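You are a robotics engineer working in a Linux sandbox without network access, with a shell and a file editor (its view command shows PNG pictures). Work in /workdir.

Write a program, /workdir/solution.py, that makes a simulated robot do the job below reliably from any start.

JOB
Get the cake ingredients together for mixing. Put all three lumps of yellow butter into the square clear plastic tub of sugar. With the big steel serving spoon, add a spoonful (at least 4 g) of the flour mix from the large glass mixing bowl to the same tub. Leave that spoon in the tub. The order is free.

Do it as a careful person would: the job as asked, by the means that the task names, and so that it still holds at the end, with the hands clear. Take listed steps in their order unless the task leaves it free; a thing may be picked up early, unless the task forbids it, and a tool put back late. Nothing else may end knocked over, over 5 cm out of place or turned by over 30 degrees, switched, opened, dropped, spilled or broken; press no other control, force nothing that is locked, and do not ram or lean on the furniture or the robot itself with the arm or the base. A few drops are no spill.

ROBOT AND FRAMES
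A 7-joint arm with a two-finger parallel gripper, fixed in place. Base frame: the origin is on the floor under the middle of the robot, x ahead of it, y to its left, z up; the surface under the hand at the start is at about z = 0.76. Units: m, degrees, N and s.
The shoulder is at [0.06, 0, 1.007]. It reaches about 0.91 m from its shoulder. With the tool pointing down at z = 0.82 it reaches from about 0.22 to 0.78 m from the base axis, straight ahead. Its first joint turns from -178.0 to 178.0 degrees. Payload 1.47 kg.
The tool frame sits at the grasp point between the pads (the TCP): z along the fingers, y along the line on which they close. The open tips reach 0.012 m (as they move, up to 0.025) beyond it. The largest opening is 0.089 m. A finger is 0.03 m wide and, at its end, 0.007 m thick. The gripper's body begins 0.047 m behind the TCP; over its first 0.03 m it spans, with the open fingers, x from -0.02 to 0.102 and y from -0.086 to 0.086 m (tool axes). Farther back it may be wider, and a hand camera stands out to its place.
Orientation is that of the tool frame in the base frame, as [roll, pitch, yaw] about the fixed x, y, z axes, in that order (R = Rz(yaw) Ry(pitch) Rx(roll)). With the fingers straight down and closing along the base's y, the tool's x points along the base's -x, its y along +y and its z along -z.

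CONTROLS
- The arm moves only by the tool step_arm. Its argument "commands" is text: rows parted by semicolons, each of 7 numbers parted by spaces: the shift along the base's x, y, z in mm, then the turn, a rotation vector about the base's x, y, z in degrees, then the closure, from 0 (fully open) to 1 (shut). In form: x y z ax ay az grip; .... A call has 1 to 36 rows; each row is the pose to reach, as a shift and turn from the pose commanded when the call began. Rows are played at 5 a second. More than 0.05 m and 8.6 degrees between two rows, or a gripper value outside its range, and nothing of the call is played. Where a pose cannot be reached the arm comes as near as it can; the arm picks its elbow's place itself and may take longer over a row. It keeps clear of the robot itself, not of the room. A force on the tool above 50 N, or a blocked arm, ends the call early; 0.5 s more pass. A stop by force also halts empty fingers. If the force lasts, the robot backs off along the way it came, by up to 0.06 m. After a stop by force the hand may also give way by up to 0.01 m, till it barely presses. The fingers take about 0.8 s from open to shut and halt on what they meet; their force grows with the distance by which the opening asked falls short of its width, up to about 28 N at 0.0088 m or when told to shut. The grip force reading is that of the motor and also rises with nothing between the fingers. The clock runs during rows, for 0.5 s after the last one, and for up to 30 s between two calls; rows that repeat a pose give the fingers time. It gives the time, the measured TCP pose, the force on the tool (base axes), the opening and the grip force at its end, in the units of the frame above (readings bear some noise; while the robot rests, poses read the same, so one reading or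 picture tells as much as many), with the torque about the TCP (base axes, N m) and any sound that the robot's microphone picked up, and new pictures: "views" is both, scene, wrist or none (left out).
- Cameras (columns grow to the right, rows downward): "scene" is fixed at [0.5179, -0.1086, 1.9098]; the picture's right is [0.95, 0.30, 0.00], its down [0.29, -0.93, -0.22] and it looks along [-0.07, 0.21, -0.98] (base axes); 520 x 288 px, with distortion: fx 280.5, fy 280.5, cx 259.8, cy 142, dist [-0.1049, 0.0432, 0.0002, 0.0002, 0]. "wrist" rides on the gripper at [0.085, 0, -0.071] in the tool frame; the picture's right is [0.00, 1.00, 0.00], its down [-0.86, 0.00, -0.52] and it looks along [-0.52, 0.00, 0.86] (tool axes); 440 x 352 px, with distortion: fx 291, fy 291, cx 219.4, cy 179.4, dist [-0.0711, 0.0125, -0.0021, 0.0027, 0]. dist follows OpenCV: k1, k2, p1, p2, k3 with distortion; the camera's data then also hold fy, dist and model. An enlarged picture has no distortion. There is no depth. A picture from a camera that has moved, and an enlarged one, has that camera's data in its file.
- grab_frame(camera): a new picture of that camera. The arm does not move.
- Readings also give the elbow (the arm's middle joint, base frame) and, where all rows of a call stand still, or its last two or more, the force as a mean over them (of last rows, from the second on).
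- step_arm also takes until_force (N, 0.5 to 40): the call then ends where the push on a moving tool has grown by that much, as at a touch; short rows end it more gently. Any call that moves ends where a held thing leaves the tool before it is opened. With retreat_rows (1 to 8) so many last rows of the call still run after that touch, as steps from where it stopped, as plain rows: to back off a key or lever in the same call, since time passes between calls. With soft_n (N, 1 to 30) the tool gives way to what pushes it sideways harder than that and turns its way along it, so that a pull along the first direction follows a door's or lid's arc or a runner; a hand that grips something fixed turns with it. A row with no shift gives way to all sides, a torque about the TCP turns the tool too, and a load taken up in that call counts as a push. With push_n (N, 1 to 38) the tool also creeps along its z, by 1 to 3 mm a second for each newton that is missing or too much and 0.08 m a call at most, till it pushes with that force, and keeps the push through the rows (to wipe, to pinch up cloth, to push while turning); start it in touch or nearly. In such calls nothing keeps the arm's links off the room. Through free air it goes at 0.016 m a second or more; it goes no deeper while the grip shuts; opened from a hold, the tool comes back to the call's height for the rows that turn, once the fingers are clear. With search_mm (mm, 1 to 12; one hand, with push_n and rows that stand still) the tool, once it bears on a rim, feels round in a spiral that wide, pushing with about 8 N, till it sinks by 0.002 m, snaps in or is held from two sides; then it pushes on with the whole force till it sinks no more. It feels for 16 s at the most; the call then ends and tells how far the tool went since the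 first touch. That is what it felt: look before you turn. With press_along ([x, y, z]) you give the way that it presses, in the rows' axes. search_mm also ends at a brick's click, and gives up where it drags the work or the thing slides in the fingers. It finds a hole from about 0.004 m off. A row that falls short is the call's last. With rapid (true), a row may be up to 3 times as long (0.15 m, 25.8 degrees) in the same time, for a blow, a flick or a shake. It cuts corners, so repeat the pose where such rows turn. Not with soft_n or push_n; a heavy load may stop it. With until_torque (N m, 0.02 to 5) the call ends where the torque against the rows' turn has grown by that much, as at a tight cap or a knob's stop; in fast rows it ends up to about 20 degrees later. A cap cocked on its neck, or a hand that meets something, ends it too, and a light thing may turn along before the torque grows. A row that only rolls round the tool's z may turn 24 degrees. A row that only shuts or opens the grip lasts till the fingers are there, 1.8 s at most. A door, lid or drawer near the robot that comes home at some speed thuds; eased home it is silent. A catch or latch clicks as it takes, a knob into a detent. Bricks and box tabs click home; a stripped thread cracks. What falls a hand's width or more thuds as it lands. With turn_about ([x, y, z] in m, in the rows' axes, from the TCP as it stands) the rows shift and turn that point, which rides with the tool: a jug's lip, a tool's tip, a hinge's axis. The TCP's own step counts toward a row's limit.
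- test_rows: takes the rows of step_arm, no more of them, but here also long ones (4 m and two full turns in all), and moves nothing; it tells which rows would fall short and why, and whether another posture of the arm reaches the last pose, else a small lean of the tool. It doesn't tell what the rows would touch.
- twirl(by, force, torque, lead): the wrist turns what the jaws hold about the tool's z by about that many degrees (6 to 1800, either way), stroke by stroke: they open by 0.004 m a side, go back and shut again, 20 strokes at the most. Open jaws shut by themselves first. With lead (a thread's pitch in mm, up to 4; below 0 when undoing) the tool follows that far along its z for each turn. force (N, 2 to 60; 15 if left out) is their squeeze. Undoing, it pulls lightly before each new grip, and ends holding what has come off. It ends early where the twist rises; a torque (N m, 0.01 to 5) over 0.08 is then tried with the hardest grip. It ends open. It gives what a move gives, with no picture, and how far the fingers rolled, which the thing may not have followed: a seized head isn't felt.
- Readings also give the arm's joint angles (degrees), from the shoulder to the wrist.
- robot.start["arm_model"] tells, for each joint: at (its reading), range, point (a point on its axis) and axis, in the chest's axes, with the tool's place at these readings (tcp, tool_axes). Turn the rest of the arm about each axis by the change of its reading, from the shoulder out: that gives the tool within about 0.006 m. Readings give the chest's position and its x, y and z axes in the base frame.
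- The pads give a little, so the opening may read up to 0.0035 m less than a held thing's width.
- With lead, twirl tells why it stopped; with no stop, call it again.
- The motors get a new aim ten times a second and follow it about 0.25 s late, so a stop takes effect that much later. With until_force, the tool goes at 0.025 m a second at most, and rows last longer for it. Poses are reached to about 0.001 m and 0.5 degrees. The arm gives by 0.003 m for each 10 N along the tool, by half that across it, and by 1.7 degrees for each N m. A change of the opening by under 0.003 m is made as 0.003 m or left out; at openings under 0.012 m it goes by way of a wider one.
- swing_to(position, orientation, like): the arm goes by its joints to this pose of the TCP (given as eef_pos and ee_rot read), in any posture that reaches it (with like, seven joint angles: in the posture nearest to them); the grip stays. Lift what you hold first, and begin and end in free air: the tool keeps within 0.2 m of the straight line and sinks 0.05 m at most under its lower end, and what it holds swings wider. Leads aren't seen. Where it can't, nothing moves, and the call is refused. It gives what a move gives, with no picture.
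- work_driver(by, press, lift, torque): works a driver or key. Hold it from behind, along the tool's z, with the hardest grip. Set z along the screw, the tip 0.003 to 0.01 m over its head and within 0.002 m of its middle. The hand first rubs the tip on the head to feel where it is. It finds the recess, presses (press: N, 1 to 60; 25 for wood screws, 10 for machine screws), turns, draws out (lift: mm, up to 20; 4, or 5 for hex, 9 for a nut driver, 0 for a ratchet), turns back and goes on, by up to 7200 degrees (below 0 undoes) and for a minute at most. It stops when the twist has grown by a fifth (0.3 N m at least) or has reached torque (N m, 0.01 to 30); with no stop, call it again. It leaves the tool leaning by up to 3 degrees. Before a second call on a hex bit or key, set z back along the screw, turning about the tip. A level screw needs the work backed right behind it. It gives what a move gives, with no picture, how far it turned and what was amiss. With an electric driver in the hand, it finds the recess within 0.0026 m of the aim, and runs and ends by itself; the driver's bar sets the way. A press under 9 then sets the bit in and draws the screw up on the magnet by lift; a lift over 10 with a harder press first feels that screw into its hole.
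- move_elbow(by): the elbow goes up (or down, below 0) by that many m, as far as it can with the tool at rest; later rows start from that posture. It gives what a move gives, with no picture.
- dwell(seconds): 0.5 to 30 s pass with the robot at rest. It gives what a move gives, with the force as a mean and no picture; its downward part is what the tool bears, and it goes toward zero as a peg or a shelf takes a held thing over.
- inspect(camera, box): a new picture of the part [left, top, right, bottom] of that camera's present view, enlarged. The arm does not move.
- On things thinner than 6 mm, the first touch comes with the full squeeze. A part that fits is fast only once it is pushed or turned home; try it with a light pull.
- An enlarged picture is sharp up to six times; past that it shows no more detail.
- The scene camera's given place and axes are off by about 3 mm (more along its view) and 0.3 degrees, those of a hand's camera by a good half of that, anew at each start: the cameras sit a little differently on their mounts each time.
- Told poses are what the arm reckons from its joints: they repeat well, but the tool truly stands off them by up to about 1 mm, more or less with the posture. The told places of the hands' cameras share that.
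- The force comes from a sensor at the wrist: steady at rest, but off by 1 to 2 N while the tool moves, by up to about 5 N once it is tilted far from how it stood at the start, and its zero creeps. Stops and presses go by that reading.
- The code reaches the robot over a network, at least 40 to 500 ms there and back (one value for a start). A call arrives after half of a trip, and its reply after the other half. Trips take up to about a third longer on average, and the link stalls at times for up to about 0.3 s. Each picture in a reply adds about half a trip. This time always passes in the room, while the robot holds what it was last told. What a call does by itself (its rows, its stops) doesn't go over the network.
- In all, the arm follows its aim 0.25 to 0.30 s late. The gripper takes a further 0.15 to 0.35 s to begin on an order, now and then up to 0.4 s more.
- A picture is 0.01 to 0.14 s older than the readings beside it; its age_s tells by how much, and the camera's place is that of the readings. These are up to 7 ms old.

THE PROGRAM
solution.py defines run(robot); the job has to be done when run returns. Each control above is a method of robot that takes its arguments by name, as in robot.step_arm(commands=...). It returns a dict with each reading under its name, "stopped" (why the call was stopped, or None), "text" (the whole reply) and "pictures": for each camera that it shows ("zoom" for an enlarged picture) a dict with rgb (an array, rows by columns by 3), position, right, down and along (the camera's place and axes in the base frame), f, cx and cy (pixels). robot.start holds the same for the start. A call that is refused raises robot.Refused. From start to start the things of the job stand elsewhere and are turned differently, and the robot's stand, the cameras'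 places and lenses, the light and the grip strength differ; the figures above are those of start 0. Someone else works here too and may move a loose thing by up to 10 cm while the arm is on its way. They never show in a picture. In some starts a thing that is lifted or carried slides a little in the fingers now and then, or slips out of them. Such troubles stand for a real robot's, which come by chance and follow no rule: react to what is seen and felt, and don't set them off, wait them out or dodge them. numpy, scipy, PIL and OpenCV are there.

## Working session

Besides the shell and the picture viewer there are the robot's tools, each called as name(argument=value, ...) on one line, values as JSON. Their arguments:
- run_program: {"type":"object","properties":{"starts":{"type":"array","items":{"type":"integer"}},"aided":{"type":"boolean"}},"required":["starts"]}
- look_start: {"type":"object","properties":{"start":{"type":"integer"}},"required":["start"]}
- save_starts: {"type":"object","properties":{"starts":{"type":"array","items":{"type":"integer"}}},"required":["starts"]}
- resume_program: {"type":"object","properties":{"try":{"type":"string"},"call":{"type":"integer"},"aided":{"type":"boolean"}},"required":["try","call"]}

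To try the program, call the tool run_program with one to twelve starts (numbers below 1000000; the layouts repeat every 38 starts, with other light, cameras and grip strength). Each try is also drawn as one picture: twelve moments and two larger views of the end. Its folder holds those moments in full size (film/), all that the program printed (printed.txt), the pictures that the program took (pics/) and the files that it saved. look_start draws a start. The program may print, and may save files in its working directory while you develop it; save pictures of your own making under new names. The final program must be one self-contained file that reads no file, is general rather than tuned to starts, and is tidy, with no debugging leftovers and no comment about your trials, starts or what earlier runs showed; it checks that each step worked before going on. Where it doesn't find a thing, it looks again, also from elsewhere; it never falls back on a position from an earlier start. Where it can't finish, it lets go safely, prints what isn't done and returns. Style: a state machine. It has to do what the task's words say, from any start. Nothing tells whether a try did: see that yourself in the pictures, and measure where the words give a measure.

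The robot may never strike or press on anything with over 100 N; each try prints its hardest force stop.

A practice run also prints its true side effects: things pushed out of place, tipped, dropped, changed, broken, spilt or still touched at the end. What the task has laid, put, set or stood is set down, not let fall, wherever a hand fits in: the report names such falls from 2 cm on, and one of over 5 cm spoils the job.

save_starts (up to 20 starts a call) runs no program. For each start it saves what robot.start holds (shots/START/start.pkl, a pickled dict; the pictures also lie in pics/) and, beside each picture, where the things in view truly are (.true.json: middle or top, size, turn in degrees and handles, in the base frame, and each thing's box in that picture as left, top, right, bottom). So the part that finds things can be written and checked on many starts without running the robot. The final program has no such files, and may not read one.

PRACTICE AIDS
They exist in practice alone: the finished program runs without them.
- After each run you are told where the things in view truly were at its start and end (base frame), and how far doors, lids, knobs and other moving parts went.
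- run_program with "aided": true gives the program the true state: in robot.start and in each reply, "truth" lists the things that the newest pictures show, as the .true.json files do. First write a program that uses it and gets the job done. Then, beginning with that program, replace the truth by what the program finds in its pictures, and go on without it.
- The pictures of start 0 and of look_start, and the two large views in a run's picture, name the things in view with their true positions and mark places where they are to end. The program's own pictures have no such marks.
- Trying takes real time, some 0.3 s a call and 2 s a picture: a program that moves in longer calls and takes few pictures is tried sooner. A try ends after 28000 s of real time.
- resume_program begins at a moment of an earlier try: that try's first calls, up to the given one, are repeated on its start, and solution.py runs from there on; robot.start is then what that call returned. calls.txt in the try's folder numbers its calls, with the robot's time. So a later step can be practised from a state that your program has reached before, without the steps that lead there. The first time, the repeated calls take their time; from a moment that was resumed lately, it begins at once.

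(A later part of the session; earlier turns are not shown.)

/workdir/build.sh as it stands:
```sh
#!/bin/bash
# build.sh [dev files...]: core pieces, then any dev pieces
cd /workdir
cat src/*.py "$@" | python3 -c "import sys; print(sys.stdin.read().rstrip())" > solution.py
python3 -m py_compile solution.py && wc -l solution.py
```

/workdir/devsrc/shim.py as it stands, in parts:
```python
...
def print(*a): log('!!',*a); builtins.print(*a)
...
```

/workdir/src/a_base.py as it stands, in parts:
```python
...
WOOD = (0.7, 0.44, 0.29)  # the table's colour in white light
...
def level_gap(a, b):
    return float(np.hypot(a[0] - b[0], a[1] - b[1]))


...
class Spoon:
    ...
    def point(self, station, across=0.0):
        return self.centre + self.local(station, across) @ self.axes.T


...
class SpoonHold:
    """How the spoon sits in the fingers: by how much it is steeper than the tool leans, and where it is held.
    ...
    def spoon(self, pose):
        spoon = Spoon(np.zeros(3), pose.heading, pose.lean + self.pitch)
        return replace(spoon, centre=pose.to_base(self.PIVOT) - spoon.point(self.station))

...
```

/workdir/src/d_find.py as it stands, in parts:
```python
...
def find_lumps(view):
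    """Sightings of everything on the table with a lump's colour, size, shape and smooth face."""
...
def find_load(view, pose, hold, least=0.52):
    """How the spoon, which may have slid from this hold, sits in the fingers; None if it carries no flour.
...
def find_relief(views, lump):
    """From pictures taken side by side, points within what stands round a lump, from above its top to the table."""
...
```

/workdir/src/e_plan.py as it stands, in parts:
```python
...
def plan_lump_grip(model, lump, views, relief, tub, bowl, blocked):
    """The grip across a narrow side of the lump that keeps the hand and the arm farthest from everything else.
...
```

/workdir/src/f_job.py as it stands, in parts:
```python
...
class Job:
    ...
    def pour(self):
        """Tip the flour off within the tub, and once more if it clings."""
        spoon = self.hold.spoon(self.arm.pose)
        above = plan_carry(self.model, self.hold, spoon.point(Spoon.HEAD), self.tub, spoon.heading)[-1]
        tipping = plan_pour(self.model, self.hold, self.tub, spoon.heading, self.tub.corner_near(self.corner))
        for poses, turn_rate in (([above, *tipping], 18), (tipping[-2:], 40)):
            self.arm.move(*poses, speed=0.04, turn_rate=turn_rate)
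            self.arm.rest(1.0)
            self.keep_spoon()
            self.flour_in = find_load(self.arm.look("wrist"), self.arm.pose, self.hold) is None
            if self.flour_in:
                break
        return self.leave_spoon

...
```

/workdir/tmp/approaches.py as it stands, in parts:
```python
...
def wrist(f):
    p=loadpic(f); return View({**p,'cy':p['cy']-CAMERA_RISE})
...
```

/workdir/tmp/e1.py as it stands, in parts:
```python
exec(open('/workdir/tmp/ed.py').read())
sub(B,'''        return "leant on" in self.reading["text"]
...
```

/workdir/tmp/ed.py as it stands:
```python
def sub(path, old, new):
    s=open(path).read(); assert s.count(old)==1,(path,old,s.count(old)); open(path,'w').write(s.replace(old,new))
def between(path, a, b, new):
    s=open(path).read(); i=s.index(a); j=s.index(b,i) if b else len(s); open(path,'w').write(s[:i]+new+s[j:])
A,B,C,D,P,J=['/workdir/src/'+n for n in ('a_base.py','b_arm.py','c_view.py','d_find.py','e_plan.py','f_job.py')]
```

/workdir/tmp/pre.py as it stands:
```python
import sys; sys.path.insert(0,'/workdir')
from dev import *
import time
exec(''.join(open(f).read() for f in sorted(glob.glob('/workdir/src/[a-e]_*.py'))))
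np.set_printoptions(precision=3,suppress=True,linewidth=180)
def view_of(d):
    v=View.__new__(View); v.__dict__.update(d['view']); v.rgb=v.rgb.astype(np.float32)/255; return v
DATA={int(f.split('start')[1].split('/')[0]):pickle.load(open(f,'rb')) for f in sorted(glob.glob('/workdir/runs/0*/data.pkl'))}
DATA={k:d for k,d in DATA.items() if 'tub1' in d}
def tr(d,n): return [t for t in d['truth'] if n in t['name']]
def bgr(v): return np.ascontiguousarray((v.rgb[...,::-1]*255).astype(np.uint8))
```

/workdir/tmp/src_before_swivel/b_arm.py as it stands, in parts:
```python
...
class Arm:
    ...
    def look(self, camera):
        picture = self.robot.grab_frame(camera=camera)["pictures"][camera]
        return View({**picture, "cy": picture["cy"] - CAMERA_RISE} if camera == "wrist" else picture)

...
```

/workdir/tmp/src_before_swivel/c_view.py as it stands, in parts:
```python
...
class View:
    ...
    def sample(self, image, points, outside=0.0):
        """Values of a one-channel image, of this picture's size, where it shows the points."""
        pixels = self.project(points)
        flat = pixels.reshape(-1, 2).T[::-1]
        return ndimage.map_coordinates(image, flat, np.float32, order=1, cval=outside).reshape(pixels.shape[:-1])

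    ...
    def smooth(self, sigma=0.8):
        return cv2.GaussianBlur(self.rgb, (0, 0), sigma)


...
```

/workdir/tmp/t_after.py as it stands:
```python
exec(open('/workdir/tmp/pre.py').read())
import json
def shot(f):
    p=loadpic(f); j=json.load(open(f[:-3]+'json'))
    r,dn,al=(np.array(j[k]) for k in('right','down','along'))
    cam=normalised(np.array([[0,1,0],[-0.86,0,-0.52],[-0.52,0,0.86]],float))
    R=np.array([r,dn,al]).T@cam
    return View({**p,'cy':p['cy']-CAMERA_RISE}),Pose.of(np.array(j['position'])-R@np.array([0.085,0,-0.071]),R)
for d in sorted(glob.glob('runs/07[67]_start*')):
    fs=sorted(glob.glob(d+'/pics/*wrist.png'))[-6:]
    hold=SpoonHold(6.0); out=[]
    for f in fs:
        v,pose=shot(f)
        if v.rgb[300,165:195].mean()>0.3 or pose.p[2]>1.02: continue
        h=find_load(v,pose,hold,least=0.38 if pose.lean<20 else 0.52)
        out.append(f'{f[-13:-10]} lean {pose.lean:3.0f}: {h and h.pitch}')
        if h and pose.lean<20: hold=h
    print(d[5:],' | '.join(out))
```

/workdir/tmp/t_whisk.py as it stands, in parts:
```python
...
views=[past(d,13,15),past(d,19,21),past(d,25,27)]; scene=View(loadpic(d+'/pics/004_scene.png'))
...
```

```bash
cd /workdir && cat src/a_base.py
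```

```text
"""Put three lumps of butter, a spoonful of flour and the serving spoon into the tub of sugar.

The job is a state machine (class Job):

    for each lump:  survey > size_up_lump > grip_lump > carry_lump > release_lump
    then:           survey > size_up_spoon > grip_spoon > scoop > level_spoon > carry_spoon > pour
                    > leave_spoon > check
    when needed:    search, regrip, refill, recover, give_up

Lengths are in m and angles in degrees, in the base frame.
"""

import itertools
from contextlib import suppress
from dataclasses import dataclass, replace

import cv2
import numpy as np
from scipy import ndimage
from scipy.optimize import least_squares, minimize
from scipy.spatial import KDTree
from scipy.spatial.transform import Rotation

TABLE = 0.76
UP = np.array([0.0, 0.0, 1.0])
HOVER = TABLE + 0.23  # height of the TCP at which a held lump clears the tub and the spoon
TRAVEL = TABLE + 0.29  # and at which it clears the tallest things on the table
FREE_AIR = TABLE + 0.36  # height of the TCP at which the arm may swing into another posture
REACH = 0.98  # nothing farther from the base axis can be picked up
LUMPS = 3

TUB_RIM = TABLE + 0.142
SUGAR = TABLE + 0.02
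BOWL_RIM = TABLE + 0.106
BOWL_RADIUS = 0.107
FLOUR = TABLE + 0.05

OPENING = 0.0888
JAW_ROOM = 0.024  # how much wider than a lump the jaws stand as they go round it
RELEASE_ROOM = 0.011  # how much they open to let go of it
SPOON_GAP = 0.03  # their opening round the spoon's handle
TOUCH, EMPTY, SLACK, FIRM, IDEAL, CRUSHING = 0.45, 0.8, 3.6, 5.2, 8.8, 12.5  # squeezes on butter, in N
BUTTER_STIFFNESS = 1750.0  # N of squeeze for each m by which the jaws are asked to close

BALANCE = 0.016  # station on the spoon's handle at which it is held to carry flour
CARRY = TUB_RIM + 0.055  # height at which the spoon's head is carried
LEVEL = 2.0  # tilt at which the spoon carries flour over the table
SCOOPED = 5.0  # its tilt as it comes out of the flour
SETTLE = 22.0  # tilt at which loose flour drops off over the bowl
STEEP = 24.0  # tilt beyond which the rest is not safe over the table
SPILLING = 40.0  # tilt beyond which too little of it may be left
SWIVELLED = 28.0  # pitch in the fingers from which the spoon can't be pushed through the flour
HANGING = 65.0  # its pitch when it has swivelled all the way down

ARM_RADIUS = 0.06  # of the wrist and the forearm
CAMERA_ON_TOOL = np.array([0.085, 0.0, -0.071])
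CAMERA_PITCH = 31.0  # the wrist camera looks this far back from the tool's z
CAMERA_RISE = 1.8  # px by which it shows things higher than its data have them
WOOD = (0.7, 0.44, 0.29)  # the table's colour in white light


class Trouble(Exception):
    """A step did not work; the job looks again and goes on from what it sees."""


# ---------------------------------------------------------------- geometry


def wrap(angle, period=360.0):
    return (angle + period / 2) % period - period / 2


def toward(heading, rise=0.0):
    """Unit vector(s) with this heading and this angle above the horizontal."""
    heading, rise = np.broadcast_arrays(np.radians(heading), np.radians(rise))
    return np.stack([np.cos(rise) * np.cos(heading), np.cos(rise) * np.sin(heading), np.sin(rise)], -1)


def bearing(vector):
    return float(np.degrees(np.arctan2(vector[1], vector[0])))


def level_gap(a, b):
    return float(np.hypot(a[0] - b[0], a[1] - b[1]))


def at_height(point, z):
    return np.array([point[0], point[1], z])


def normalised(vectors):
    return vectors / np.linalg.norm(vectors, axis=-1, keepdims=True)


def grid(*axes):
    return np.array(list(itertools.product(*axes)), float)


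@dataclass
class Pose:
    """A tool pose with level jaws: the camera is on the heading's side, and the fingers lean that way."""

    p: np.ndarray
    heading: float
    lean: float = 0.0

    @property
    def axes(self):
        x, z = toward(self.heading, self.lean), toward(self.heading, self.lean - 90)
        return np.column_stack([x, np.cross(z, x), z])

    def to_base(self, points):
        return self.p + points @ self.axes.T

    def to_tool(self, points):
        return (points - self.p) @ self.axes

    def shifted(self, shift):
        return replace(self, p=self.p + shift)

    def backed(self, distance):
        return self.shifted(-distance * self.axes[:, 2])

    def is_like(self, other):
        turn = np.hypot(wrap(self.heading - other.heading), self.lean - other.lean)
        return bool(level_gap(self.p, other.p) < 0.015 and turn < 20)

    @classmethod
    def of(cls, position, axes):
        heading = wrap(bearing(axes[:, 1]) + 90)
        return cls(position, heading, float(np.degrees(np.arctan2(axes[:, 2] @ toward(heading), -axes[2, 2]))))

    @classmethod
    def holding(cls, on_tool, place, heading, lean):
        """The pose that brings a point which rides on the tool to this place."""
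        return cls(place - cls(np.zeros(3), heading, lean).to_base(on_tool), heading, lean)

    @classmethod
    def viewing(cls, target, distance, heading, lean):
        """The pose from which the wrist camera has the target in the middle of its picture."""
        camera = target - distance * toward(heading, lean - CAMERA_PITCH - 90)
        return cls.holding(CAMERA_ON_TOOL, camera, heading, lean)


def finger_reach(gap):
    """How far the fingertips stand out beyond the TCP."""
    return 0.026 - 0.0135 * (gap / OPENING) ** 3


def finger_points(gap):
    """Points on the fingers and their linkage, in tool axes."""
    half, tip = gap / 2, finger_reach(gap)
    knuckle = np.array([0.055 + 0.35 * gap, -0.037 - 3.4 * gap**2])
    link = np.vstack([np.linspace([half + 0.016, tip - 0.04], knuckle, 8), np.linspace(knuckle, [0.052, -0.08], 4)])
    side = np.vstack([
        grid((-0.016, 0, 0.016), [half + 0.007], tip - np.linspace(0, 0.037, 5)),
        grid((-0.009, 0.009), [half + 0.013], tip - np.linspace(0.008, 0.04, 4)),
        [(x, y, z) for x in (-0.007, 0.007) for y, z in link],
    ])
    return np.vstack([side, side * [1, -1, 1]])


def hand_points(gap):
    """Points on the whole hand: fingers, body, connector box and camera."""
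    return np.vstack([
        finger_points(gap),
        grid((-0.021, 0.021), np.linspace(-0.052, 0.052, 11), [-0.045]),
        grid((-0.027, 0.027), np.linspace(-0.052, 0.052, 5), [-0.075]),
        grid((-0.038, 0.038), (-0.045, 0, 0.045), (-0.12, -0.16)),
        grid((-0.057, -0.035), (-0.022, 0, 0.022), (-0.078, -0.118)),
        grid((0.05, 0.074), (-0.015, 0, 0.015), [-0.074]),
        grid([0.1], (-0.015, 0, 0.015), [-0.06]),
        grid([0.114], (-0.015, 0, 0.015), [-0.085]),
    ])


def wrist_points():
    """Where the middle of the wrist may be: it stands off the tool's z, on whichever side the arm chooses."""
    return 0.076 * toward(np.arange(0, 360, 30)) + [0, 0, -0.247]


# ---------------------------------------------------------------- the things


@dataclass
class Lump:
    """A lump of butter as a rounded block (a superellipsoid) that stands on the table."""

    centre: np.ndarray
    yaw: float = 0.0
    half: tuple = (0.021, 0.021, 0.024)

    POWER = 2.8

    @property
    def axes(self):
        return np.column_stack([toward(self.yaw), toward(self.yaw + 90), UP])

    def extent(self, directions):
        """How far it reaches from its centre along each direction."""
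        dual = self.POWER / (self.POWER - 1)
        return (np.abs(directions @ self.axes * self.half) ** dual).sum(-1) ** (1 / dual)

    def slant(self, direction):
        """Angle between a direction and the line through the two points that flat jaws touch along it."""
        local = direction @ self.axes * self.half
        touch = self.axes @ (self.half * np.sign(local) * np.abs(local) ** (1 / (self.POWER - 1)))
        return float(np.degrees(np.arccos(min(normalised(touch) @ direction, 1.0))))

    def surface(self):
        rays = toward(*grid(range(0, 360, 30), range(-90, 91, 30)).T)
        rays /= ((np.abs(rays) ** self.POWER).sum(-1) ** (1 / self.POWER))[:, None]
        return self.centre + (rays * self.half) @ self.axes.T


@dataclass
class Tub:
    """The tapered tub with rounded corners; its centre is given at the height of the rim."""

    centre: np.ndarray
    yaw: float

    @staticmethod
    def outline(yaw, half):
        """Points round a square with the rim's rounded corners, from its middle."""
        angles = np.radians(np.arange(2.5, 360, 5))
        power = 4.75
        radii = half / (np.abs(np.cos(angles)) ** power + np.abs(np.sin(angles)) ** power) ** (1 / power)
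        return radii[:, None] * toward(yaw + np.degrees(angles))

    def outside_wall(self, points):
        """Level distance from the inner face of the wall, below zero within the tub."""
        local = np.abs((points - self.centre) @ np.column_stack([toward(self.yaw), toward(self.yaw + 90)]))
        half = np.interp(points[..., 2], (SUGAR, TUB_RIM), (0.047, 0.055))
        corner = np.interp(points[..., 2], (SUGAR, TUB_RIM), (0.018, 0.024))
        beyond = local - (half - corner)[..., None]
        return np.linalg.norm(np.maximum(beyond, 0), axis=-1) + np.minimum(beyond.max(-1), 0) - corner

    def clearance(self, points):
        level = np.abs(self.outside_wall(points) - 0.0045) - 0.0045
        above = points[..., 2] - TUB_RIM
        return np.where(above > 0, np.hypot(np.maximum(level, 0), above), np.maximum(level, above))

    def corners(self):
        return [wrap(self.yaw + 45 + 90 * k) for k in range(4)]

    def corner_near(self, heading):
        return heading + wrap(self.yaw + 45 - heading, 90)

    def spot(self, heading, distance, z):
        return at_height(self.centre + distance * toward(heading), z)


@dataclass
class Spoon:
    """The serving spoon; heading and tilt are those of the way from its head to the end of its handle."""

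    centre: np.ndarray
    heading: float
    tilt: float

    TIP, HEAD, END = -0.1225, -0.087, 0.1225
    STATIONS = (-0.1225, -0.087, -0.045, -0.02, 0.002, 0.024, 0.044, 0.064, 0.084, 0.102, 0.114, 0.1225)
    HALF_WIDTH = (0.006, 0.02, 0.0028, 0.0028, 0.0033, 0.004, 0.005, 0.0062, 0.0075, 0.0082, 0.0074, 0.003)
    ARCH = (0.001, -0.001, 0.003, 0.0058, 0.0065, 0.0058, 0.0035, 0.0005, -0.0022, -0.004, -0.0042, -0.0042)

    @property
    def axes(self):
        along, up = toward(self.heading, self.tilt), toward(self.heading, self.tilt + 90)
        return np.column_stack([along, np.cross(up, along), up])

    @classmethod
    def resting(cls, middle, radius, floor, heading, offset, station):
        """In a vessel: its tip is at the height of the floor, and this station is on the rim round the middle,
        with the handle so far to the left of it."""
        rim = middle + 0.003 * UP + offset * toward(heading + 90) + np.sqrt(radius**2 - offset**2) * toward(heading)
        length, _, arch = cls.local(station) - cls.local(cls.TIP)
        tilt = np.degrees(np.arcsin(min((rim[2] - floor) / length, 1.0)) - np.arctan2(arch, length))
        return cls(rim - cls(np.zeros(3), heading, tilt).point(station), heading, tilt)

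    @classmethod
    def half_width(cls, station):
        return np.interp(station, cls.STATIONS, cls.HALF_WIDTH)

    @classmethod
    def local(cls, station, across=0.0):
        station, across = np.broadcast_arrays(station, across)
        return np.stack([station, across, np.interp(station, cls.STATIONS, cls.ARCH)], -1)

    def point(self, station, across=0.0):
        return self.centre + self.local(station, across) @ self.axes.T


@dataclass
class SpoonHold:
    """How the spoon sits in the fingers: by how much it is steeper than the tool leans, and where it is held.

    The handle tapers, so it is held by the front edges of the pads, and there it swivels when it slides.
    """

    pitch: float
    station: float = BALANCE

    PIVOT = np.array([0.018, 0.0, 0.006])

    @property
    def swivelled(self):
        return self.pitch >= SWIVELLED

    def spoon(self, pose):
        spoon = Spoon(np.zeros(3), pose.heading, pose.lean + self.pitch)
        return replace(spoon, centre=pose.to_base(self.PIVOT) - spoon.point(self.station))

    def pose(self, station, place, heading, tilt):
        """The tool pose that brings a station of the spoon to this place, with this heading and tilt."""
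        pose = Pose(np.zeros(3), heading, tilt - self.pitch)
        return pose.shifted(place - self.spoon(pose).point(station))

    def steepest(self, poses):
        """The greatest tilt that the spoon has in these poses."""
        return max(pose.lean for pose in poses) + self.pitch

    def outline(self):
        """Points on the spoon, in tool axes."""
        pose, stations = Pose(np.zeros(3), 0.0), np.arange(Spoon.TIP, Spoon.END, 0.005)
        points = self.spoon(pose).point(stations, np.outer([-1, 0, 1], Spoon.half_width(stations)))
        return pose.to_tool(points.reshape(-1, 3))


def bowl_clearance(bowl, points):
    level = np.linalg.norm((points - bowl)[..., :2], axis=-1) - BOWL_RADIUS
    return np.hypot(np.maximum(level, 0), np.maximum(points[..., 2] - BOWL_RIM, 0))


def glass_clearance(bowl, points):
    """Distance from the bowl's wall, within it or without."""
    wall = np.interp(points[..., 2], (FLOUR, BOWL_RIM), (BOWL_RADIUS - 0.017, BOWL_RADIUS - 0.004))
    level = np.abs(np.linalg.norm((points - bowl)[..., :2], axis=-1) - wall) - 0.004
    return np.hypot(np.maximum(level, 0), np.maximum(points[..., 2] - BOWL_RIM, 0))
```

```bash
cd /workdir && cat src/c_view.py src/d_find.py
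```

```text
# ---------------------------------------------------------------- seeing


class View:
    """A picture together with its camera."""

    def __init__(self, picture):
        self.rgb = picture["rgb"].astype(np.float32) / 255
        self.size = np.array(self.rgb.shape[1::-1])
        self.eye = np.array(picture["position"], float)
        self.axes = np.column_stack([picture["right"], picture["down"], picture["along"]])
        self.f = picture["f"]
        self.matrix = np.array([[self.f, 0, picture["cx"]], [0, picture.get("fy", self.f), picture["cy"]], [0, 0, 1]])
        self.dist = np.array(picture.get("dist", np.zeros(5)), float)

    def project(self, points):
        local = (points - self.eye) @ self.axes
        depth = np.maximum(local[..., 2], 1e-3)
        x, y = np.clip(local[..., 0] / depth, -1.5, 1.5), np.clip(local[..., 1] / depth, -1.5, 1.5)
        k1, k2, p1, p2, k3 = self.dist
        r2 = x * x + y * y
        gain = 1 + r2 * (k1 + r2 * (k2 + r2 * k3))
        bent = np.stack([x * gain + 2 * p1 * x * y + p2 * (r2 + 2 * x * x),
                         y * gain + 2 * p2 * x * y + p1 * (r2 + 2 * y * y)], -1)
        return bent * np.diag(self.matrix)[:2] + self.matrix[:2, 2]

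    def rays(self, pixels):
        flat = cv2.undistortPoints(np.reshape(pixels, (-1, 1, 2)).astype(float), self.matrix, self.dist)[:, 0]
        return normalised(np.column_stack([flat, np.ones(len(flat))]) @ self.axes.T)

    def at_level(self, pixel, z):
        ray = self.rays(pixel)[0]
        return self.eye + ray * (z - self.eye[2]) / min(ray[2], -1e-3)

    def contains(self, pixels, border=0):
        return ((pixels >= border) & (pixels <= self.size - 1 - border)).all(-1)

    def sample(self, image, points, outside=0.0):
        """Values of a one-channel image, of this picture's size, where it shows the points."""
        pixels = self.project(points)
        flat = pixels.reshape(-1, 2).T[::-1]
        return ndimage.map_coordinates(image, flat, np.float32, order=1, cval=outside).reshape(pixels.shape[:-1])

    def cover(self, *bodies):
        """A mask of what these bodies, each given as points, take up in the picture."""
        mask = np.zeros(self.rgb.shape[:2], np.float32)
        for points in bodies:
            cv2.fillConvexPoly(mask, cv2.convexHull(self.project(points).astype(np.int32)), 1.0)
        return mask

    def smooth(self, sigma=0.8):
        return cv2.GaussianBlur(self.rgb, (0, 0), sigma)


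class Plan:
    """A square, level map round a centre, on to which pictures are laid."""

    def __init__(self, centre, radius, step):
        self.step = step
        ticks = np.arange(-round(radius / step), round(radius / step) + 1) * step
        x, y = np.meshgrid(ticks, ticks)
        self.points = at_height(centre, 0) + np.stack([x, y, np.zeros_like(x)], -1)

    def lay(self, view, image, z):
        pixels = view.project(self.points + z * UP).astype(np.float32)
        return cv2.remap(image.astype(np.float32), pixels, None, cv2.INTER_LINEAR)

    def mean_over(self, image, offsets):
        """For each place, the mean of the map at these offsets from it."""
        cells = np.round(offsets[:, :2] / self.step).astype(int)
        half = np.abs(cells).max()
        kernel = np.zeros((2 * half + 1, 2 * half + 1), np.float32)
        np.add.at(kernel, (cells[:, 1] + half, cells[:, 0] + half), 1 / len(cells))
        return cv2.filter2D(image.astype(np.float32), -1, kernel, borderType=cv2.BORDER_CONSTANT)

    def peaks(self, score, spacing, least):
        """Row and column of the local maxima within reach, the highest first."""
        top = (score == ndimage.maximum_filter(score, int(2 * spacing / self.step))) & (score > least)
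        top &= np.linalg.norm(self.points, axis=-1) < REACH
        return sorted(map(tuple, np.argwhere(top)), key=lambda cell: -score[cell])


def disc(radius):
    return cv2.getStructuringElement(cv2.MORPH_ELLIPSE, (2 * int(round(radius)) + 1,) * 2)


def rings(*radii):
    return np.vstack([radius * toward(np.arange(0, 360, 6)) for radius in radii])


def ramp(values, low, high):
    return np.clip((values - low) / (high - low), 0, 1).astype(np.float32)


def edges(rgb):
    """For each colour, by what share it changes from one pixel to the next."""
    logs = np.log(rgb + 0.1)
    return np.hypot(cv2.Sobel(logs, -1, 1, 0), cv2.Sobel(logs, -1, 0, 1)) / 8


def climb(score, first, steps):
    """The values near the first ones that give the highest score, and that score."""
    simplex = np.vstack([np.zeros(len(first)), np.eye(len(first))])
    fit = minimize(lambda x: -score(first + x * steps), simplex[0], method="Nelder-Mead",
                   options={"initial_simplex": simplex, "xatol": 0.05, "fatol": 0.002})
    return first + fit.x * steps, -fit.fun


def hue(rgb):
    """From 0 for red to 1 for yellow; neither shade nor sheen changes it."""
    red, green, blue = np.moveaxis(rgb, -1, 0)
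    return (green - blue) / np.maximum(red - blue, 0.02)


def wood_mask(rgb):
    red, blue, tone = rgb[..., 0], rgb[..., 2], hue(rgb)
    return (red - blue > 0.13 * red + 0.02) & (tone > 0.1) & (tone < 0.62) & (red > 0.2)


def wood_median(rgb, values, usual):
    """The median of some values over the wood in a picture, which tells the picture's colour cast."""
    wood = wood_mask(rgb) & (rgb[..., 0] < 0.98)
    return np.median(values[wood]) if wood.mean() > 0.02 else usual


def cooled(rgb):
    """The picture without a warm cast, as far as both its wood and its brightest things show one."""
    wood = np.array([wood_median(rgb, rgb[..., channel], usual) for channel, usual in enumerate(WOOD)]) / WOOD
    white = np.percentile(rgb, 99, axis=(0, 1)) + 0.01
    return rgb * np.maximum(np.minimum(wood[0] / wood, (white[0] / white) ** 2), 1)


def yellowness(rgb):
    """How much yellower than the wood a pixel is: about 0.12 for butter, also where it is overexposed."""
    red, green, blue = np.moveaxis(rgb, -1, 0)
    table = wood_median(rgb, hue(rgb), 0.36)
    pale = ((red > 0.92 * green) & (red > blue)) * ramp(blue / (green + 0.01), 0.3, 0.45)
    blown = ramp(np.minimum(red, green), 0.93, 0.98) * ramp(green - blue, 0.0, 0.04)
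    return np.maximum(pale * (green - blue - table * (red - blue)) / (red + 0.1), 0.13 * blown).astype(np.float32)


def glare(rgb):
    """Near 1 where a pixel is so bright that it has no colour left but the picture's cast."""
    return ramp(rgb.min(-1), 0.66, 0.82)


def butter_mask(rgb):
    return (yellowness(rgb) > 0.05) | (glare(rgb) > 0.5)


def greyness(rgb):
    """Near 1 for flour, sugar and steel; near 0 for wood and for dark or coloured things."""
    spread = (rgb.max(-1) - rgb.min(-1)) / (rgb.max(-1) + 0.02)
    return ramp(spread, 0.45, 0.25) * ramp(rgb.max(-1), 0.2, 0.3)


def likely_places(view, hidden):
    """Places in the scene picture that look like lumps, like the tub and like the bowl, the likeliest first."""
    plan = Plan(np.zeros(2), REACH + 0.1, 0.005)

    def ranked(score, z, spacing, least):
        places = [at_height(plan.points[cell], z) for cell in plan.peaks(score, spacing, least)]
        return [place for place in places if not hidden(place)]

    rgb = plan.lay(view, view.rgb, TABLE + 0.026)
    yellow, around = np.maximum(yellowness(rgb), 0.08 * glare(rgb)), rings(0.04, 0.048)
    wood = wood_mask(rgb) & (yellow < 0.06)
    wood_around = plan.mean_over(wood, around)
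    core = cv2.blur(cv2.erode(rgb[..., 1], disc(1)), (3, 3))
    brighter = core * wood_around / (plan.mean_over(rgb[..., 1] * wood, around) + 0.01)
    lump = cv2.GaussianBlur(yellow, (0, 0), 1.4) - np.maximum(plan.mean_over(yellow, around), 0)
    lump *= ramp(wood_around, 0.2, 0.8) * ramp(brighter, 1.0, 1.5)

    neutral = cooled(view.rgb)
    rgb = plan.lay(view, neutral, TABLE + 0.07)
    cool = ramp(rgb[..., 2] / (rgb[..., 0] + 0.02), 0.3, 0.9) * ramp(rgb[..., 2] / (rgb[..., 0] + 0.02), 1.4, 1.2)
    around = rings(0.1, 0.11)
    tub = plan.mean_over(cool, rings(0.015, 0.03, 0.045)) - plan.mean_over(cool, around)
    tub *= plan.mean_over(wood_mask(rgb), around) * plan.mean_over(greyness(rgb), rings(0.015, 0.03, 0.045))

    rgb = plan.lay(view, neutral, FLOUR)
    flour = greyness(rgb) * (rgb[..., 0] > 0.93 * rgb.max(-1))
    bowl = plan.mean_over(flour, rings(0.02, 0.04, 0.06, 0.075)) ** 2 - plan.mean_over(flour, rings(0.125, 0.14))
    return ranked(lump, TABLE + 0.024, 0.022, 0.03), ranked(tub, TUB_RIM, 0.07, 0.03), ranked(bowl, FLOUR, 0.1, 0.3)


def find_tub(view, near, radius, screens=()):
    """The tub within the radius of a place, found by the outer edge of its pale rim; None if it is not there.

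    The screens are bodies that hide a part of the picture.
    """
    lip, half = TUB_RIM - 0.005, 0.0642
    hidden = cv2.dilate(view.cover(*screens), disc(3))
    rgb = view.smooth()
    blue = np.log(rgb[..., 2] + 0.1)
    coolness = np.log(rgb[..., 2] + 0.1) - np.log(rgb[..., 0] + 0.1)
    coolness += max(-0.72 - wood_median(rgb, coolness, -0.8), 0)

    def share(values, band=0.0015):
        middle = np.array([values[0], values[1], values[3]])
        on, out = (middle + Tub.outline(values[2], half + side * band) for side in (-1, 1))
        brighter = np.tanh((view.sample(blue, on, np.nan) - view.sample(blue, out, np.nan)) / 0.3)
        pale = ramp(np.abs(view.sample(coolness, on) - 0.03), 0.45, 0.25)
        seen = 1 - view.sample(hidden, on)
        return np.mean(np.nan_to_num(brighter * pale) * seen) / max(seen.mean(), 0.55) - ((values[3] - lip) / 0.03) ** 2

    plan = Plan(near, radius + 0.09, 0.002)
    laid, yaws = plan.lay(view, np.clip(blue, -1.2, 0) + np.clip(coolness, -0.6, 0.1), lip), np.arange(0, 90, 6)
    scores = np.array([plan.mean_over(laid, Tub.outline(yaw, half - 0.003))
                       - plan.mean_over(laid, Tub.outline(yaw, half + 0.003)) for yaw in yaws])
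    within = np.linalg.norm((plan.points - near)[..., :2], axis=-1) < radius
    starts = [np.array([*plan.points[cell][:2], yaws[scores[(..., *cell)].argmax()], lip])
              for cell in plan.peaks(scores.max(0) * within, 0.008, 0.0)[:15]]
    if not starts:
        return None
    steps = np.array([0.002, 0.002, 3, 0.003])
    rough, _ = climb(lambda values: share(values, 0.003), max(starts, key=lambda values: share(values, 0.003)), steps)
    values, score = climb(share, rough, steps / 2)
    return Tub(at_height(values, TUB_RIM), wrap(values[2], 90)) if score > 0.42 else None


def is_hollow(view, tub):
    """Whether the rim is paler than what lies within it, as that of a solid thing of this shape is not."""
    blue = np.log(view.smooth()[..., 2] + 0.1)
    rim, within = (view.sample(blue, tub.centre - 0.005 * UP + Tub.outline(tub.yaw, half), np.nan)
                   for half in (0.0627, 0.046))
    return np.nan_to_num(np.tanh((rim - within) / 0.3)).mean() > 0.15


def find_lumps(view):
    """Sightings of everything on the table with a lump's colour, size, shape and smooth face."""
    rgb, z = view.smooth(0.7), TABLE + 0.024
    coloured, rough = glare(rgb) < 1, edges(rgb)[..., 1]
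    yellow = coloured & (yellowness(rgb) > 0.075)
    bright = rgb[..., 1] / wood_median(rgb, rgb[..., 1], 0.35)
    mask = ndimage.binary_fill_holes(ndimage.binary_opening(butter_mask(rgb), disc(1)))
    depth = ndimage.distance_transform_edt(mask)
    labels, _ = ndimage.label(mask)
    found = []
    for label, box in enumerate(ndimage.find_objects(labels), 1):
        blob = labels[box] == label
        corner = np.array([box[1].start, box[0].start])
        place = view.at_level(corner + np.array(blob.shape[::-1]) / 2, z)
        scale = view.f / ((place - view.eye) @ view.axes[:, 2])
        thickest = depth[box][blob].max()
        if not 0.011 < thickest / scale < 0.04:
            continue
        cores, count = ndimage.label(blob & (depth[box] > 0.7 * thickest))
        owner = cores[tuple(ndimage.distance_transform_edt(cores == 0, return_indices=True)[1])]
        for core in range(1, count + 1):
            part = np.pad(blob & (owner == core), 1).astype(np.uint8)
            part = cv2.morphologyEx(part, cv2.MORPH_OPEN, disc(0.4 * thickest))[1:-1, 1:-1] > 0
            pixels = np.argwhere(part)[:, ::-1] + corner
            if not 0.0007 < len(pixels) / scale**2 < 0.0042:
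                continue
            if yellow[box][part].sum() < 0.3 * max(coloured[box][part].sum(), 0.3 * len(pixels)):
                continue
            face = part & (depth[box] > 0.004 * scale)
            if rough[box][face].mean() * scale > 46 or np.median(bright[box][face]) < 0.85:
                continue
            outline = cv2.convexHull(pixels.astype(np.int32))[:, 0]
            if len(pixels) > 0.85 * cv2.contourArea(outline):
                found.append(Sighting(view, outline, view.at_level(pixels.mean(0), z)))
    return found


@dataclass
class Sighting:
    """A lump's outline in one picture."""

    view: View
    outline: np.ndarray
    centre: np.ndarray

    def planes(self):
        """Outward normals of planes through the camera that touch the outline."""
        rays = self.view.rays(self.outline)
        middle = normalised(rays.mean(0))
        first = normalised(np.cross(middle, self.view.axes[:, 1]))
        sideways = toward(np.arange(0, 360, 12))[:, :2] @ np.array([first, np.cross(middle, first)])
        spread = (rays / (rays @ middle)[:, None]) @ sideways.T
        whole = self.view.contains(self.outline[spread.argmax(0)], border=2)
        return normalised(sideways - np.outer(spread.max(0) + 0.5 / self.view.f, middle))[whole]

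    def lump(self):
        """The rounded block on the table that touches these planes; it is taken to be about as tall as long."""
        normals = self.planes()

        def block(values):
            height = 1.08 * max(values[3:])
            return Lump(at_height(values, TABLE + height), 1000 * values[2], (*values[3:], height))

        def misses(values):
            guess = block(values)
            gaps = normals @ (guess.centre - self.view.eye) + guess.extent(normals)
            return 1000 * np.r_[gaps, 0.2 * (values[3:] - 0.021)]

        fits = [least_squares(misses, [*self.centre[:2], yaw / 1000, 0.023, 0.019], loss="soft_l1", x_scale=0.001)
                for yaw in (0, 45, 90, 135)]
        return block(min(fits, key=lambda fit: fit.cost).x)


def find_bowl(view, near, radius):
    """The likeliest middle of the glass bowl's rim within the radius of a place, and how well it fits."""
    rgb = view.smooth()
    blue = np.log(rgb[..., 2] + 0.1)

    def share(values, band):
        on, out = (values + rings(BOWL_RADIUS + side * band) for side in (-1, 1))
        step = view.sample(blue, on, np.nan) - view.sample(blue, out, np.nan)
        return np.mean(np.nan_to_num(np.tanh(step / 0.15))) - ((values[2] - BOWL_RIM) / 0.03) ** 2

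    plan = Plan(near, radius + 0.12, 0.002)
    laid = plan.lay(view, np.clip(blue, -1.2, 0), BOWL_RIM)
    scores = plan.mean_over(laid, rings(BOWL_RADIUS - 0.003)) - plan.mean_over(laid, rings(BOWL_RADIUS + 0.003))
    within = np.linalg.norm((plan.points - near)[..., :2], axis=-1) < radius
    starts = [at_height(plan.points[cell], BOWL_RIM) for cell in plan.peaks(scores * within, 0.006, 0.0)[:15]]
    rough = max(starts + [at_height(near, BOWL_RIM)], key=lambda values: share(values, 0.003))
    values, score = climb(lambda values: share(values, 0.002), rough, np.full(3, 0.002))
    return at_height(values, BOWL_RIM), score


class Handle:
    """Tells how well the outline of the spoon's handle fits a picture.

    Steel may be paler or darker than its background. So within the outline the colour is to differ in any way from
    the colour farther out, and just outside the outline it is not.
    """

    def __init__(self, view):
        self.view = view
        self.colours = np.log(view.smooth(0.6) + 0.1)
        stations = np.arange(-0.035, 0.111, 0.005)
        sides = Spoon.local(stations, np.outer([-1, 1], Spoon.half_width(stations))).reshape(-1, 3)
        round_end = toward(np.arange(-50, 51, 5))
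        edge = np.vstack([sides, Spoon.local(Spoon.END - 0.008) + 0.008 * round_end])
        outward = np.vstack([np.sign(sides) * [0, 1, 0], round_end])
        self.probes = edge + np.multiply.outer((-0.0025, -0.0008, 0.0012, 0.0035), outward)

    def match(self, spoon, shifts=np.zeros(3)):
        """One value for each shift of the spoon."""
        pixels = self.view.project(shifts[..., None, None, :] + spoon.centre + self.probes @ spoon.axes.T)
        colours = cv2.remap(self.colours, np.float32(pixels).reshape(-1, *pixels.shape[-2:]), None, cv2.INTER_LINEAR,
                            borderValue=(np.nan,) * 3).reshape(*pixels.shape[:-1], 3)
        unlike = np.tanh(np.linalg.norm(colours[..., :-1, :, :] - colours[..., -1:, :, :], axis=-1) / 0.28)
        return np.nan_to_num(unlike[..., :-1, :].mean(-2) - unlike[..., -1, :]).mean(-1)


def find_spoon(views, bowl):
    """The likeliest spoon that has its head in the flour and its handle on the bowl's rim, and how well it fits.

    The first picture shows the whole bowl. It takes more of them, from other places, to tell how steep the spoon is.
    """
    handles, radius = [Handle(view) for view in views], BOWL_RADIUS - 0.006

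    def resting(values):
        on_rim, heading, station, floor, lift = values
        return Spoon.resting(bowl + lift * UP, radius, floor, heading, radius * toward(on_rim - heading)[1], station)

    def fit(values):
        spoon = resting(values)
        unusual = np.array([(values[2] - 0.06) / 0.4, (values[3] - SUGAR) / 0.15, values[4] / 0.015])
        return np.mean([handle.match(spoon) for handle in handles]) - unusual @ unusual

    lines, offsets = [], np.arange(-0.06, 0.061, 0.0015)
    for heading, station in grid(range(0, 360, 2), (0.07, 0.04, 0.0)):
        spoon = resting((heading, heading, station, SUGAR, 0))
        scores = handles[0].match(spoon, np.outer(offsets, toward(heading + 90)))
        lines.append((scores.max(), heading + np.degrees(np.arcsin(offsets[scores.argmax()] / radius)), heading))
    starts = [max(grid([on_rim], [heading], np.arange(-0.036, 0.1, 0.004), TABLE + np.arange(0.006, 0.05, 0.01), [0]),
                  key=fit) for _, on_rim, heading in sorted(lines)[-8:]]
    steps = np.array([1.0, 2.0, 0.004, 0.005, 0.002])
    values, _ = max((climb(fit, start, steps) for start in starts), key=lambda climbed: climbed[1])
    values, score = climb(fit, values, steps)
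    return resting(values), score


def find_load(view, pose, hold, least=0.52):
    """How the spoon, which may have slid from this hold, sits in the fingers; None if it carries no flour.

    Between the fingers the head mirrors the shaded foot of a heap, as a dark band that has the bright neck on one
    side and the pale heap on the other.
    """
    shade = np.log(view.smooth(0.7).max(-1) + 0.05)
    across = np.arange(-0.004, 0.0041, 0.001)[:, None, None] + np.array([[-0.002], [0], [0.002]])

    def darkening(guess):
        neck, band, heap = (
            view.sample(shade, guess.spoon(pose).point(np.arange(*stations, 0.002), across), np.nan).mean((1, 2))
            for stations in ((-0.046, -0.028), (-0.056, -0.05), (-0.08, -0.072)))
        return np.where(heap - band > 0.2, neck - band, 0).max()

    best = max(map(SpoonHold, np.arange(hold.pitch - 9, 38, 0.5)), key=darkening)
    return best if darkening(best) > least else None


def find_swivel(view, pose, hold):
    """The hold, or a steeper one if the spoon has swivelled far down in the fingers.

    Its handle then stands close before the camera, so that its edges show far apart, or it has passed out of view.
    """
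    logs = np.log(view.smooth() + 0.1)
    across, along = (np.linalg.norm(cv2.Sobel(logs, -1, *order), axis=-1) / 8 for order in ((1, 0), (0, 1)))
    upright = np.tanh((across - along) / 0.03)
    rows, stations = np.arange(0, 0.48 * view.size[1], 2), np.arange(0.12, 0, -0.002)

    def edge_fit(pitch, side):
        edge = view.project(replace(hold, pitch=pitch).spoon(pose).point(stations, side * Spoon.half_width(stations)))
        columns = np.interp(rows, edge[:, 1], edge[:, 0]) + np.arange(-14, 15)[:, None]
        on_edge = ndimage.map_coordinates(upright, np.broadcast_arrays(rows, columns), order=1)
        return ndimage.maximum_filter1d(on_edge.mean(-1), 3)

    pitches = np.arange(-8.0, 45.0)
    fits = np.array([np.minimum(edge_fit(pitch, -1), edge_fit(pitch, 1)).max() for pitch in pitches])
    seen = replace(hold, pitch=pitches[fits > 0.8 * fits.max()].max() if fits.max() > 0.2 else HANGING)
    return seen if seen.swivelled else hold


def shows_handle(view, tub, heading):
    """Whether a strip as wide as the handle, and unlike what lies on both sides, stands out of the tub this way."""
    stations = np.arange(0.06, 0.116, 0.004)
    half = Spoon.half_width(stations)
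    across = np.vstack([np.outer([-0.7, 0, 0.7], half), half + 0.003, -half - 0.003])
    guesses = grid(heading + np.arange(-24, 25, 6), np.arange(-0.03, 0.031, 0.002), (0.01, 0.03, 0.05))
    spoons = [Spoon.resting(tub.centre, 0.064, SUGAR + 0.01, *guess) for guess in guesses]
    points = np.array([spoon.point(stations, across) for spoon in spoons])
    channels = np.log(view.smooth(0.7) + 0.1).transpose(2, 0, 1)
    colours = np.stack([view.sample(channel, points, np.nan) for channel in channels], -1)
    from_sides = np.linalg.norm(colours[:, :3, None] - colours[:, None, 3:], axis=-1).mean(1).min(1)
    between_sides = np.linalg.norm(colours[:, 3] - colours[:, 4], axis=-1)
    return np.nan_to_num(np.tanh((from_sides - 0.5 * between_sides) / 0.25)).mean(-1).max() > 0.6


def shows_lump_gone(view, lump):
    """Whether the picture shows anything but butter or deep shade where the lump should be, upright or on its side."""
    rgb = view.smooth()
    shade = rgb[..., 0] < 0.8 * wood_median(rgb, rgb[..., 0], WOOD[0])
    core = at_height(lump.centre, TABLE + 0.018) + [0.5, 0.5, 0.3] * (lump.surface() - lump.centre)
    return view.sample((butter_mask(rgb) | shade).astype(np.float32), core, 1.0).mean() < 0.7


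def butter_in(view, tub):
    """Places on the tub's floor that the picture shows covered with butter, one for each 0.25 square cm."""
    places = tub.spot(0, 0, SUGAR + 0.028) + grid(*[np.arange(-0.07, 0.071, 0.005)] * 2, [0])
    places = places[tub.outside_wall(places) < 0.004]
    return places[view.sample(yellowness(view.smooth(1.5)), places) > 0.06]


def clutter(view, but_for=None):
    """Where the picture shows anything but smooth wood and the one given lump, with a margin."""
    rgb = view.smooth()
    taken = (~wood_mask(rgb) | (edges(rgb).max(-1) > 0.07) | (yellowness(rgb) > 0.06)).astype(np.uint8)
    margin = 0.005 * view.f / (view.eye[2] - TABLE)
    if but_for is not None:
        outline = cv2.convexHull(view.project(but_for.surface()).astype(np.int32))
        cv2.fillConvexPoly(taken, outline, 0)
        cv2.polylines(taken, [outline], True, 0, int(2 * margin) + 4)
    return cv2.dilate(cv2.morphologyEx(taken, cv2.MORPH_CLOSE, disc(2 * margin)), disc(margin)).astype(np.float32)


def raised_points(view, shade, others):
    """Points on what stands above the table: each pixel is put at the height where the other pictures match it."""
    pixels = np.dstack(np.meshgrid(*(np.arange(0, size, 2) for size in view.size)))
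    rays = view.rays(pixels).reshape(*pixels.shape[:2], 3)
    rays /= np.maximum(-rays[..., 2:], 0.1)
    heights, costs = np.arange(0, 0.268, 0.005), []
    for height in heights:
        places = view.eye + rays * (view.eye[2] - TABLE - height)
        seen = [cv2.remap(image, other.project(places).astype(np.float32), None, cv2.INTER_LINEAR,
                          borderValue=(np.nan,) * 3) for other, image in others]
        unlike = np.minimum(np.abs(seen - shade[::2, ::2]).mean(-1), 0.3)
        total, weight = (cv2.GaussianBlur(np.float32(part).mean(0), (0, 0), 2.0)
                         for part in (np.nan_to_num(unlike), np.isfinite(unlike)))
        costs.append(np.where(weight > 0.8, total / (weight + 1e-6), np.nan))
    best = heights[np.nan_to_num(costs, nan=1.0).argmin(0)]
    lower = np.where(heights[:, None, None] < 0.6 * best, costs, 1.0).min(0)
    sure = ndimage.binary_opening((best > 0.03) & (best < 0.258) & (lower > 1.3 * np.fmin.reduce(costs) + 0.008))
    return (view.eye + rays * (view.eye[2] - TABLE - best[..., None]))[sure]


def find_relief(views, lump):
    """From pictures taken side by side, points within what stands round a lump, from above its top to the table."""
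    shades = [(view, np.log(view.smooth(1.0) + 0.15)) for view in views]
    clouds = [raised_points(*one, [other for other in shades if other is not one]) for one in shades]
    tops = np.vstack([cloud[KDTree(np.vstack(clouds[:k] + clouds[k + 1:])).query(cloud)[0] < 0.006]
                      for k, cloud in enumerate(clouds)])
    tops = tops[np.min([view.sample(clutter(view, lump), tops, 1.0) for view in views], axis=0) > 0.5]
    tops = tops[KDTree(tops).query_ball_point(tops, 0.015, return_length=True) >= 8]
    columns = tops + np.linspace(-1, 0.1, 40)[:, None, None] * np.outer(tops[:, 2] - TABLE, UP)
    return 0.004 * np.unique(np.round(columns.reshape(-1, 3) / 0.004), axis=0)
```

```bash
cd /workdir && cat > tmp/t_after2.py <<'E'
exec(open('/workdir/tmp/t_after.py').read().split("for d in sorted")[0])
def parts(view,pose,guess):
    shade = np.log(view.smooth(0.7).max(-1) + 0.05)
    across = np.arange(-0.004, 0.0041, 0.001)[:, None, None] + np.array([[-0.002], [0], [0.002]])
    neck, band, heap = (view.sample(shade, guess.spoon(pose).point(np.arange(*stations, 0.002), across), np.nan).mean((1, 2))
            for stations in ((-0.046, -0.028), (-0.056, -0.05), (-0.08, -0.072)))
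    k=np.where(heap - band > 0.2, neck - band, 0).argmax()
    return f'n-b {neck[k]-band[k]:.2f} h-b {heap[k]-band[k]:.2f}'
for d in sorted(glob.glob('runs/07[567]_start*')):
    fs=sorted(glob.glob(d+'/pics/*wrist.png'))[-6:]
    hold=SpoonHold(6.0); out=[]
    for f in fs:
        v,pose=shot(f)
        if v.rgb[300,165:195].mean()>0.3 or pose.p[2]>1.02: continue
        h=find_load(v,pose,hold,least=0.38 if pose.lean<20 else 0.3)
        out.append(f'{"POUR " if pose.lean>20 else ""}{h and parts(v,pose,h)}')
        if h and pose.lean<20: hold=h
    print(d[5:],' | '.join(out))
E
python tmp/t_after2.py; grep -l "a spoonful of flour\.$" runs/0[5-7]*/printed.txt
```

```text
075_start14 n-b 1.19 h-b 1.40 | n-b 1.04 h-b 0.69 | n-b 1.05 h-b 0.61 | POUR None
075_start31 n-b 1.21 h-b 0.79 | n-b 1.03 h-b 0.90 | n-b 1.05 h-b 0.75 | POUR n-b 0.46 h-b 0.24
075_start34 n-b 1.04 h-b 0.80 | n-b 0.97 h-b 0.55 | n-b 1.05 h-b 0.59 | POUR None
075_start37 n-b 1.34 h-b 0.87 | n-b 1.42 h-b 0.62 | n-b 1.42 h-b 0.66 | POUR None
076_start286 n-b 1.01 h-b 0.77 | n-b 1.08 h-b 1.01 | n-b 1.07 h-b 1.00 | POUR None
076_start287 n-b 0.96 h-b 0.85 | n-b 1.01 h-b 0.78 | n-b 0.73 h-b 0.59 | POUR None
076_start288 n-b 1.54 h-b 0.73 | n-b 0.63 h-b 1.03 | n-b 0.64 h-b 1.05 | POUR None
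076_start289 n-b 0.83 h-b 0.71 | n-b 0.85 h-b 0.55 | n-b 0.81 h-b 0.41 | POUR None
076_start290 n-b 1.26 h-b 1.14 | n-b 1.30 h-b 0.72 | n-b 1.28 h-b 0.73 | POUR None
076_start291 n-b 1.36 h-b 1.07 | n-b 0.77 h-b 0.96 | n-b 0.90 h-b 1.04 | POUR None
076_start292 n-b 1.10 h-b 0.97 | n-b 1.19 h-b 0.76 | n-b 1.19 h-b 0.79 | POUR None
076_start293 n-b 0.84 h-b 1.08 | n-b 0.61 h-b 0.99 | n-b 0.79 h-b 1.06 | POUR None
076_start294 n-b 0.78 h-b 0.36 | n-b 0.99 h-b 0.41 | n-b 0.95 h-b 0.61 | POUR None
076_start295 n-b 1.45 h-b 0.95 | n-b 1.14 h-b 0.99 | n-b 1.35 h-b 0.86 | POUR None
076_start296 n-b 0.69 h-b 0.86 | n-b 1.39 h-b 0.89 | n-b 1.47 h-b 1.03 | POUR None
076_start297 n-b 1.62 h-b 0.83 | n-b 1.54 h-b 0.64 | n-b 1.56 h-b 0.74 | n-b 1.53 h-b 0.77 | POUR n-b 0.36 h-b 0.31
077_start298 n-b 1.13 h-b 0.76 | n-b 0.70 h-b 0.87 | n-b 0.72 h-b 0.84 | POUR None
077_start299 n-b 1.16 h-b 0.77 | n-b 0.78 h-b 0.90 | n-b 0.82 h-b 0.90 | POUR None
077_start300 n-b 1.17 h-b 0.87 | n-b 1.29 h-b 0.70 | n-b 1.39 h-b 0.81 | POUR None
077_start301 n-b 1.42 h-b 1.08 | n-b 1.25 h-b 1.20 | n-b 1.31 h-b 1.28 | POUR None
077_start302 n-b 1.38 h-b 0.75 | n-b 1.52 h-b 0.54 | n-b 1.54 h-b 0.72 | POUR None
077_start303 n-b 0.75 h-b 0.76 | n-b 1.08 h-b 0.46 | n-b 1.08 h-b 0.61 | POUR None
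077_start304 n-b 1.06 h-b 0.80 | n-b 1.00 h-b 0.63 | n-b 1.06 h-b 0.67 | POUR None
077_start305 n-b 1.12 h-b 1.15 | n-b 1.15 h-b 0.95 | n-b 1.05 h-b 0.89 | POUR None
077_start306 n-b 1.30 h-b 0.72 | n-b 1.09 h-b 0.95 | n-b 1.26 h-b 1.16 | POUR None
077_start307 n-b 0.87 h-b 0.93 | n-b 1.00 h-b 0.63 | n-b 0.99 h-b 0.65 | POUR None
077_start333 n-b 1.26 h-b 0.98 | n-b 1.51 h-b 0.48 | n-b 1.54 h-b 0.64 | POUR None
077_start335 n-b 0.99 h-b 0.85 | n-b 1.28 h-b 0.70 | n-b 1.25 h-b 0.64 | POUR n-b 0.59 h-b 0.32 | POUR n-b 0.56 h-b 0.38
runs/077_start335/printed.txt
```

```bash
cd /workdir && python - <<'E'
exec(open('/workdir/tmp/ed.py').read())
sub(J,"""            self.flour_in = find_load(self.arm.look("wrist"), self.arm.pose, self.hold) is None
""","""            self.flour_in = find_load(self.arm.look("wrist"), self.arm.pose, self.hold, least=0.75) is None
""")
sub(J,'''        """Tip the flour off within the tub, and once more if it clings."""''',
'''        """Tip the flour off within the tub, and once more if it clings.

        The empty head faintly mirrors flour that lies just under its tip, so only a strong sign of a load counts.
        """''')
E
cat > tmp/t_empty.py <<'E'
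exec(open('/workdir/tmp/t_whisk.py').read().split("lump=min")[0])
import warnings; warnings.simplefilter('error')
lump=min(find_lumps(views[-1]),key=lambda o:level_gap(o.centre,[0.509,0.6])).lump()
for v in views: v.rgb=np.ones_like(v.rgb)*np.float32(WOOD)
warnings.simplefilter('default')
r=find_relief(views,lump); print(r.shape)
print(plan_lump_grip(model,lump,[scene,views[-1]],r,tub,bowl,[]))
E
python tmp/t_empty.py
```

```text
(0, 3)
Grip(pose=Pose(p=array([0.507, 0.605, 0.793]), heading=np.float64(82.07892004792213), lean=np.float64(15.0)), entry=Pose(p=array([0.507, 0.605, 0.848]), heading=np.float64(82.07892004792213), lean=np.float64(15.0)), width=np.float64(0.03582359053157073))
```

```bash
cd /workdir && ./build.sh && awk 'length>120' solution.py; python -c "import solution; print('ok')"; diff tmp/final_077.py solution.py
```

```text
1812 solution.py
ok
1681c1681,1684
<         """Tip the flour off within the tub, and once more if it clings."""
---
>         """Tip the flour off within the tub, and once more if it clings.
> 
>         The empty head faintly mirrors flour that lies just under its tip, so only a strong sign of a load counts.
>         """
1689c1692
<             self.flour_in = find_load(self.arm.look("wrist"), self.arm.pose, self.hold) is None
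---
>             self.flour_in = find_load(self.arm.look("wrist"), self.arm.pose, self.hold, least=0.75) is None
```

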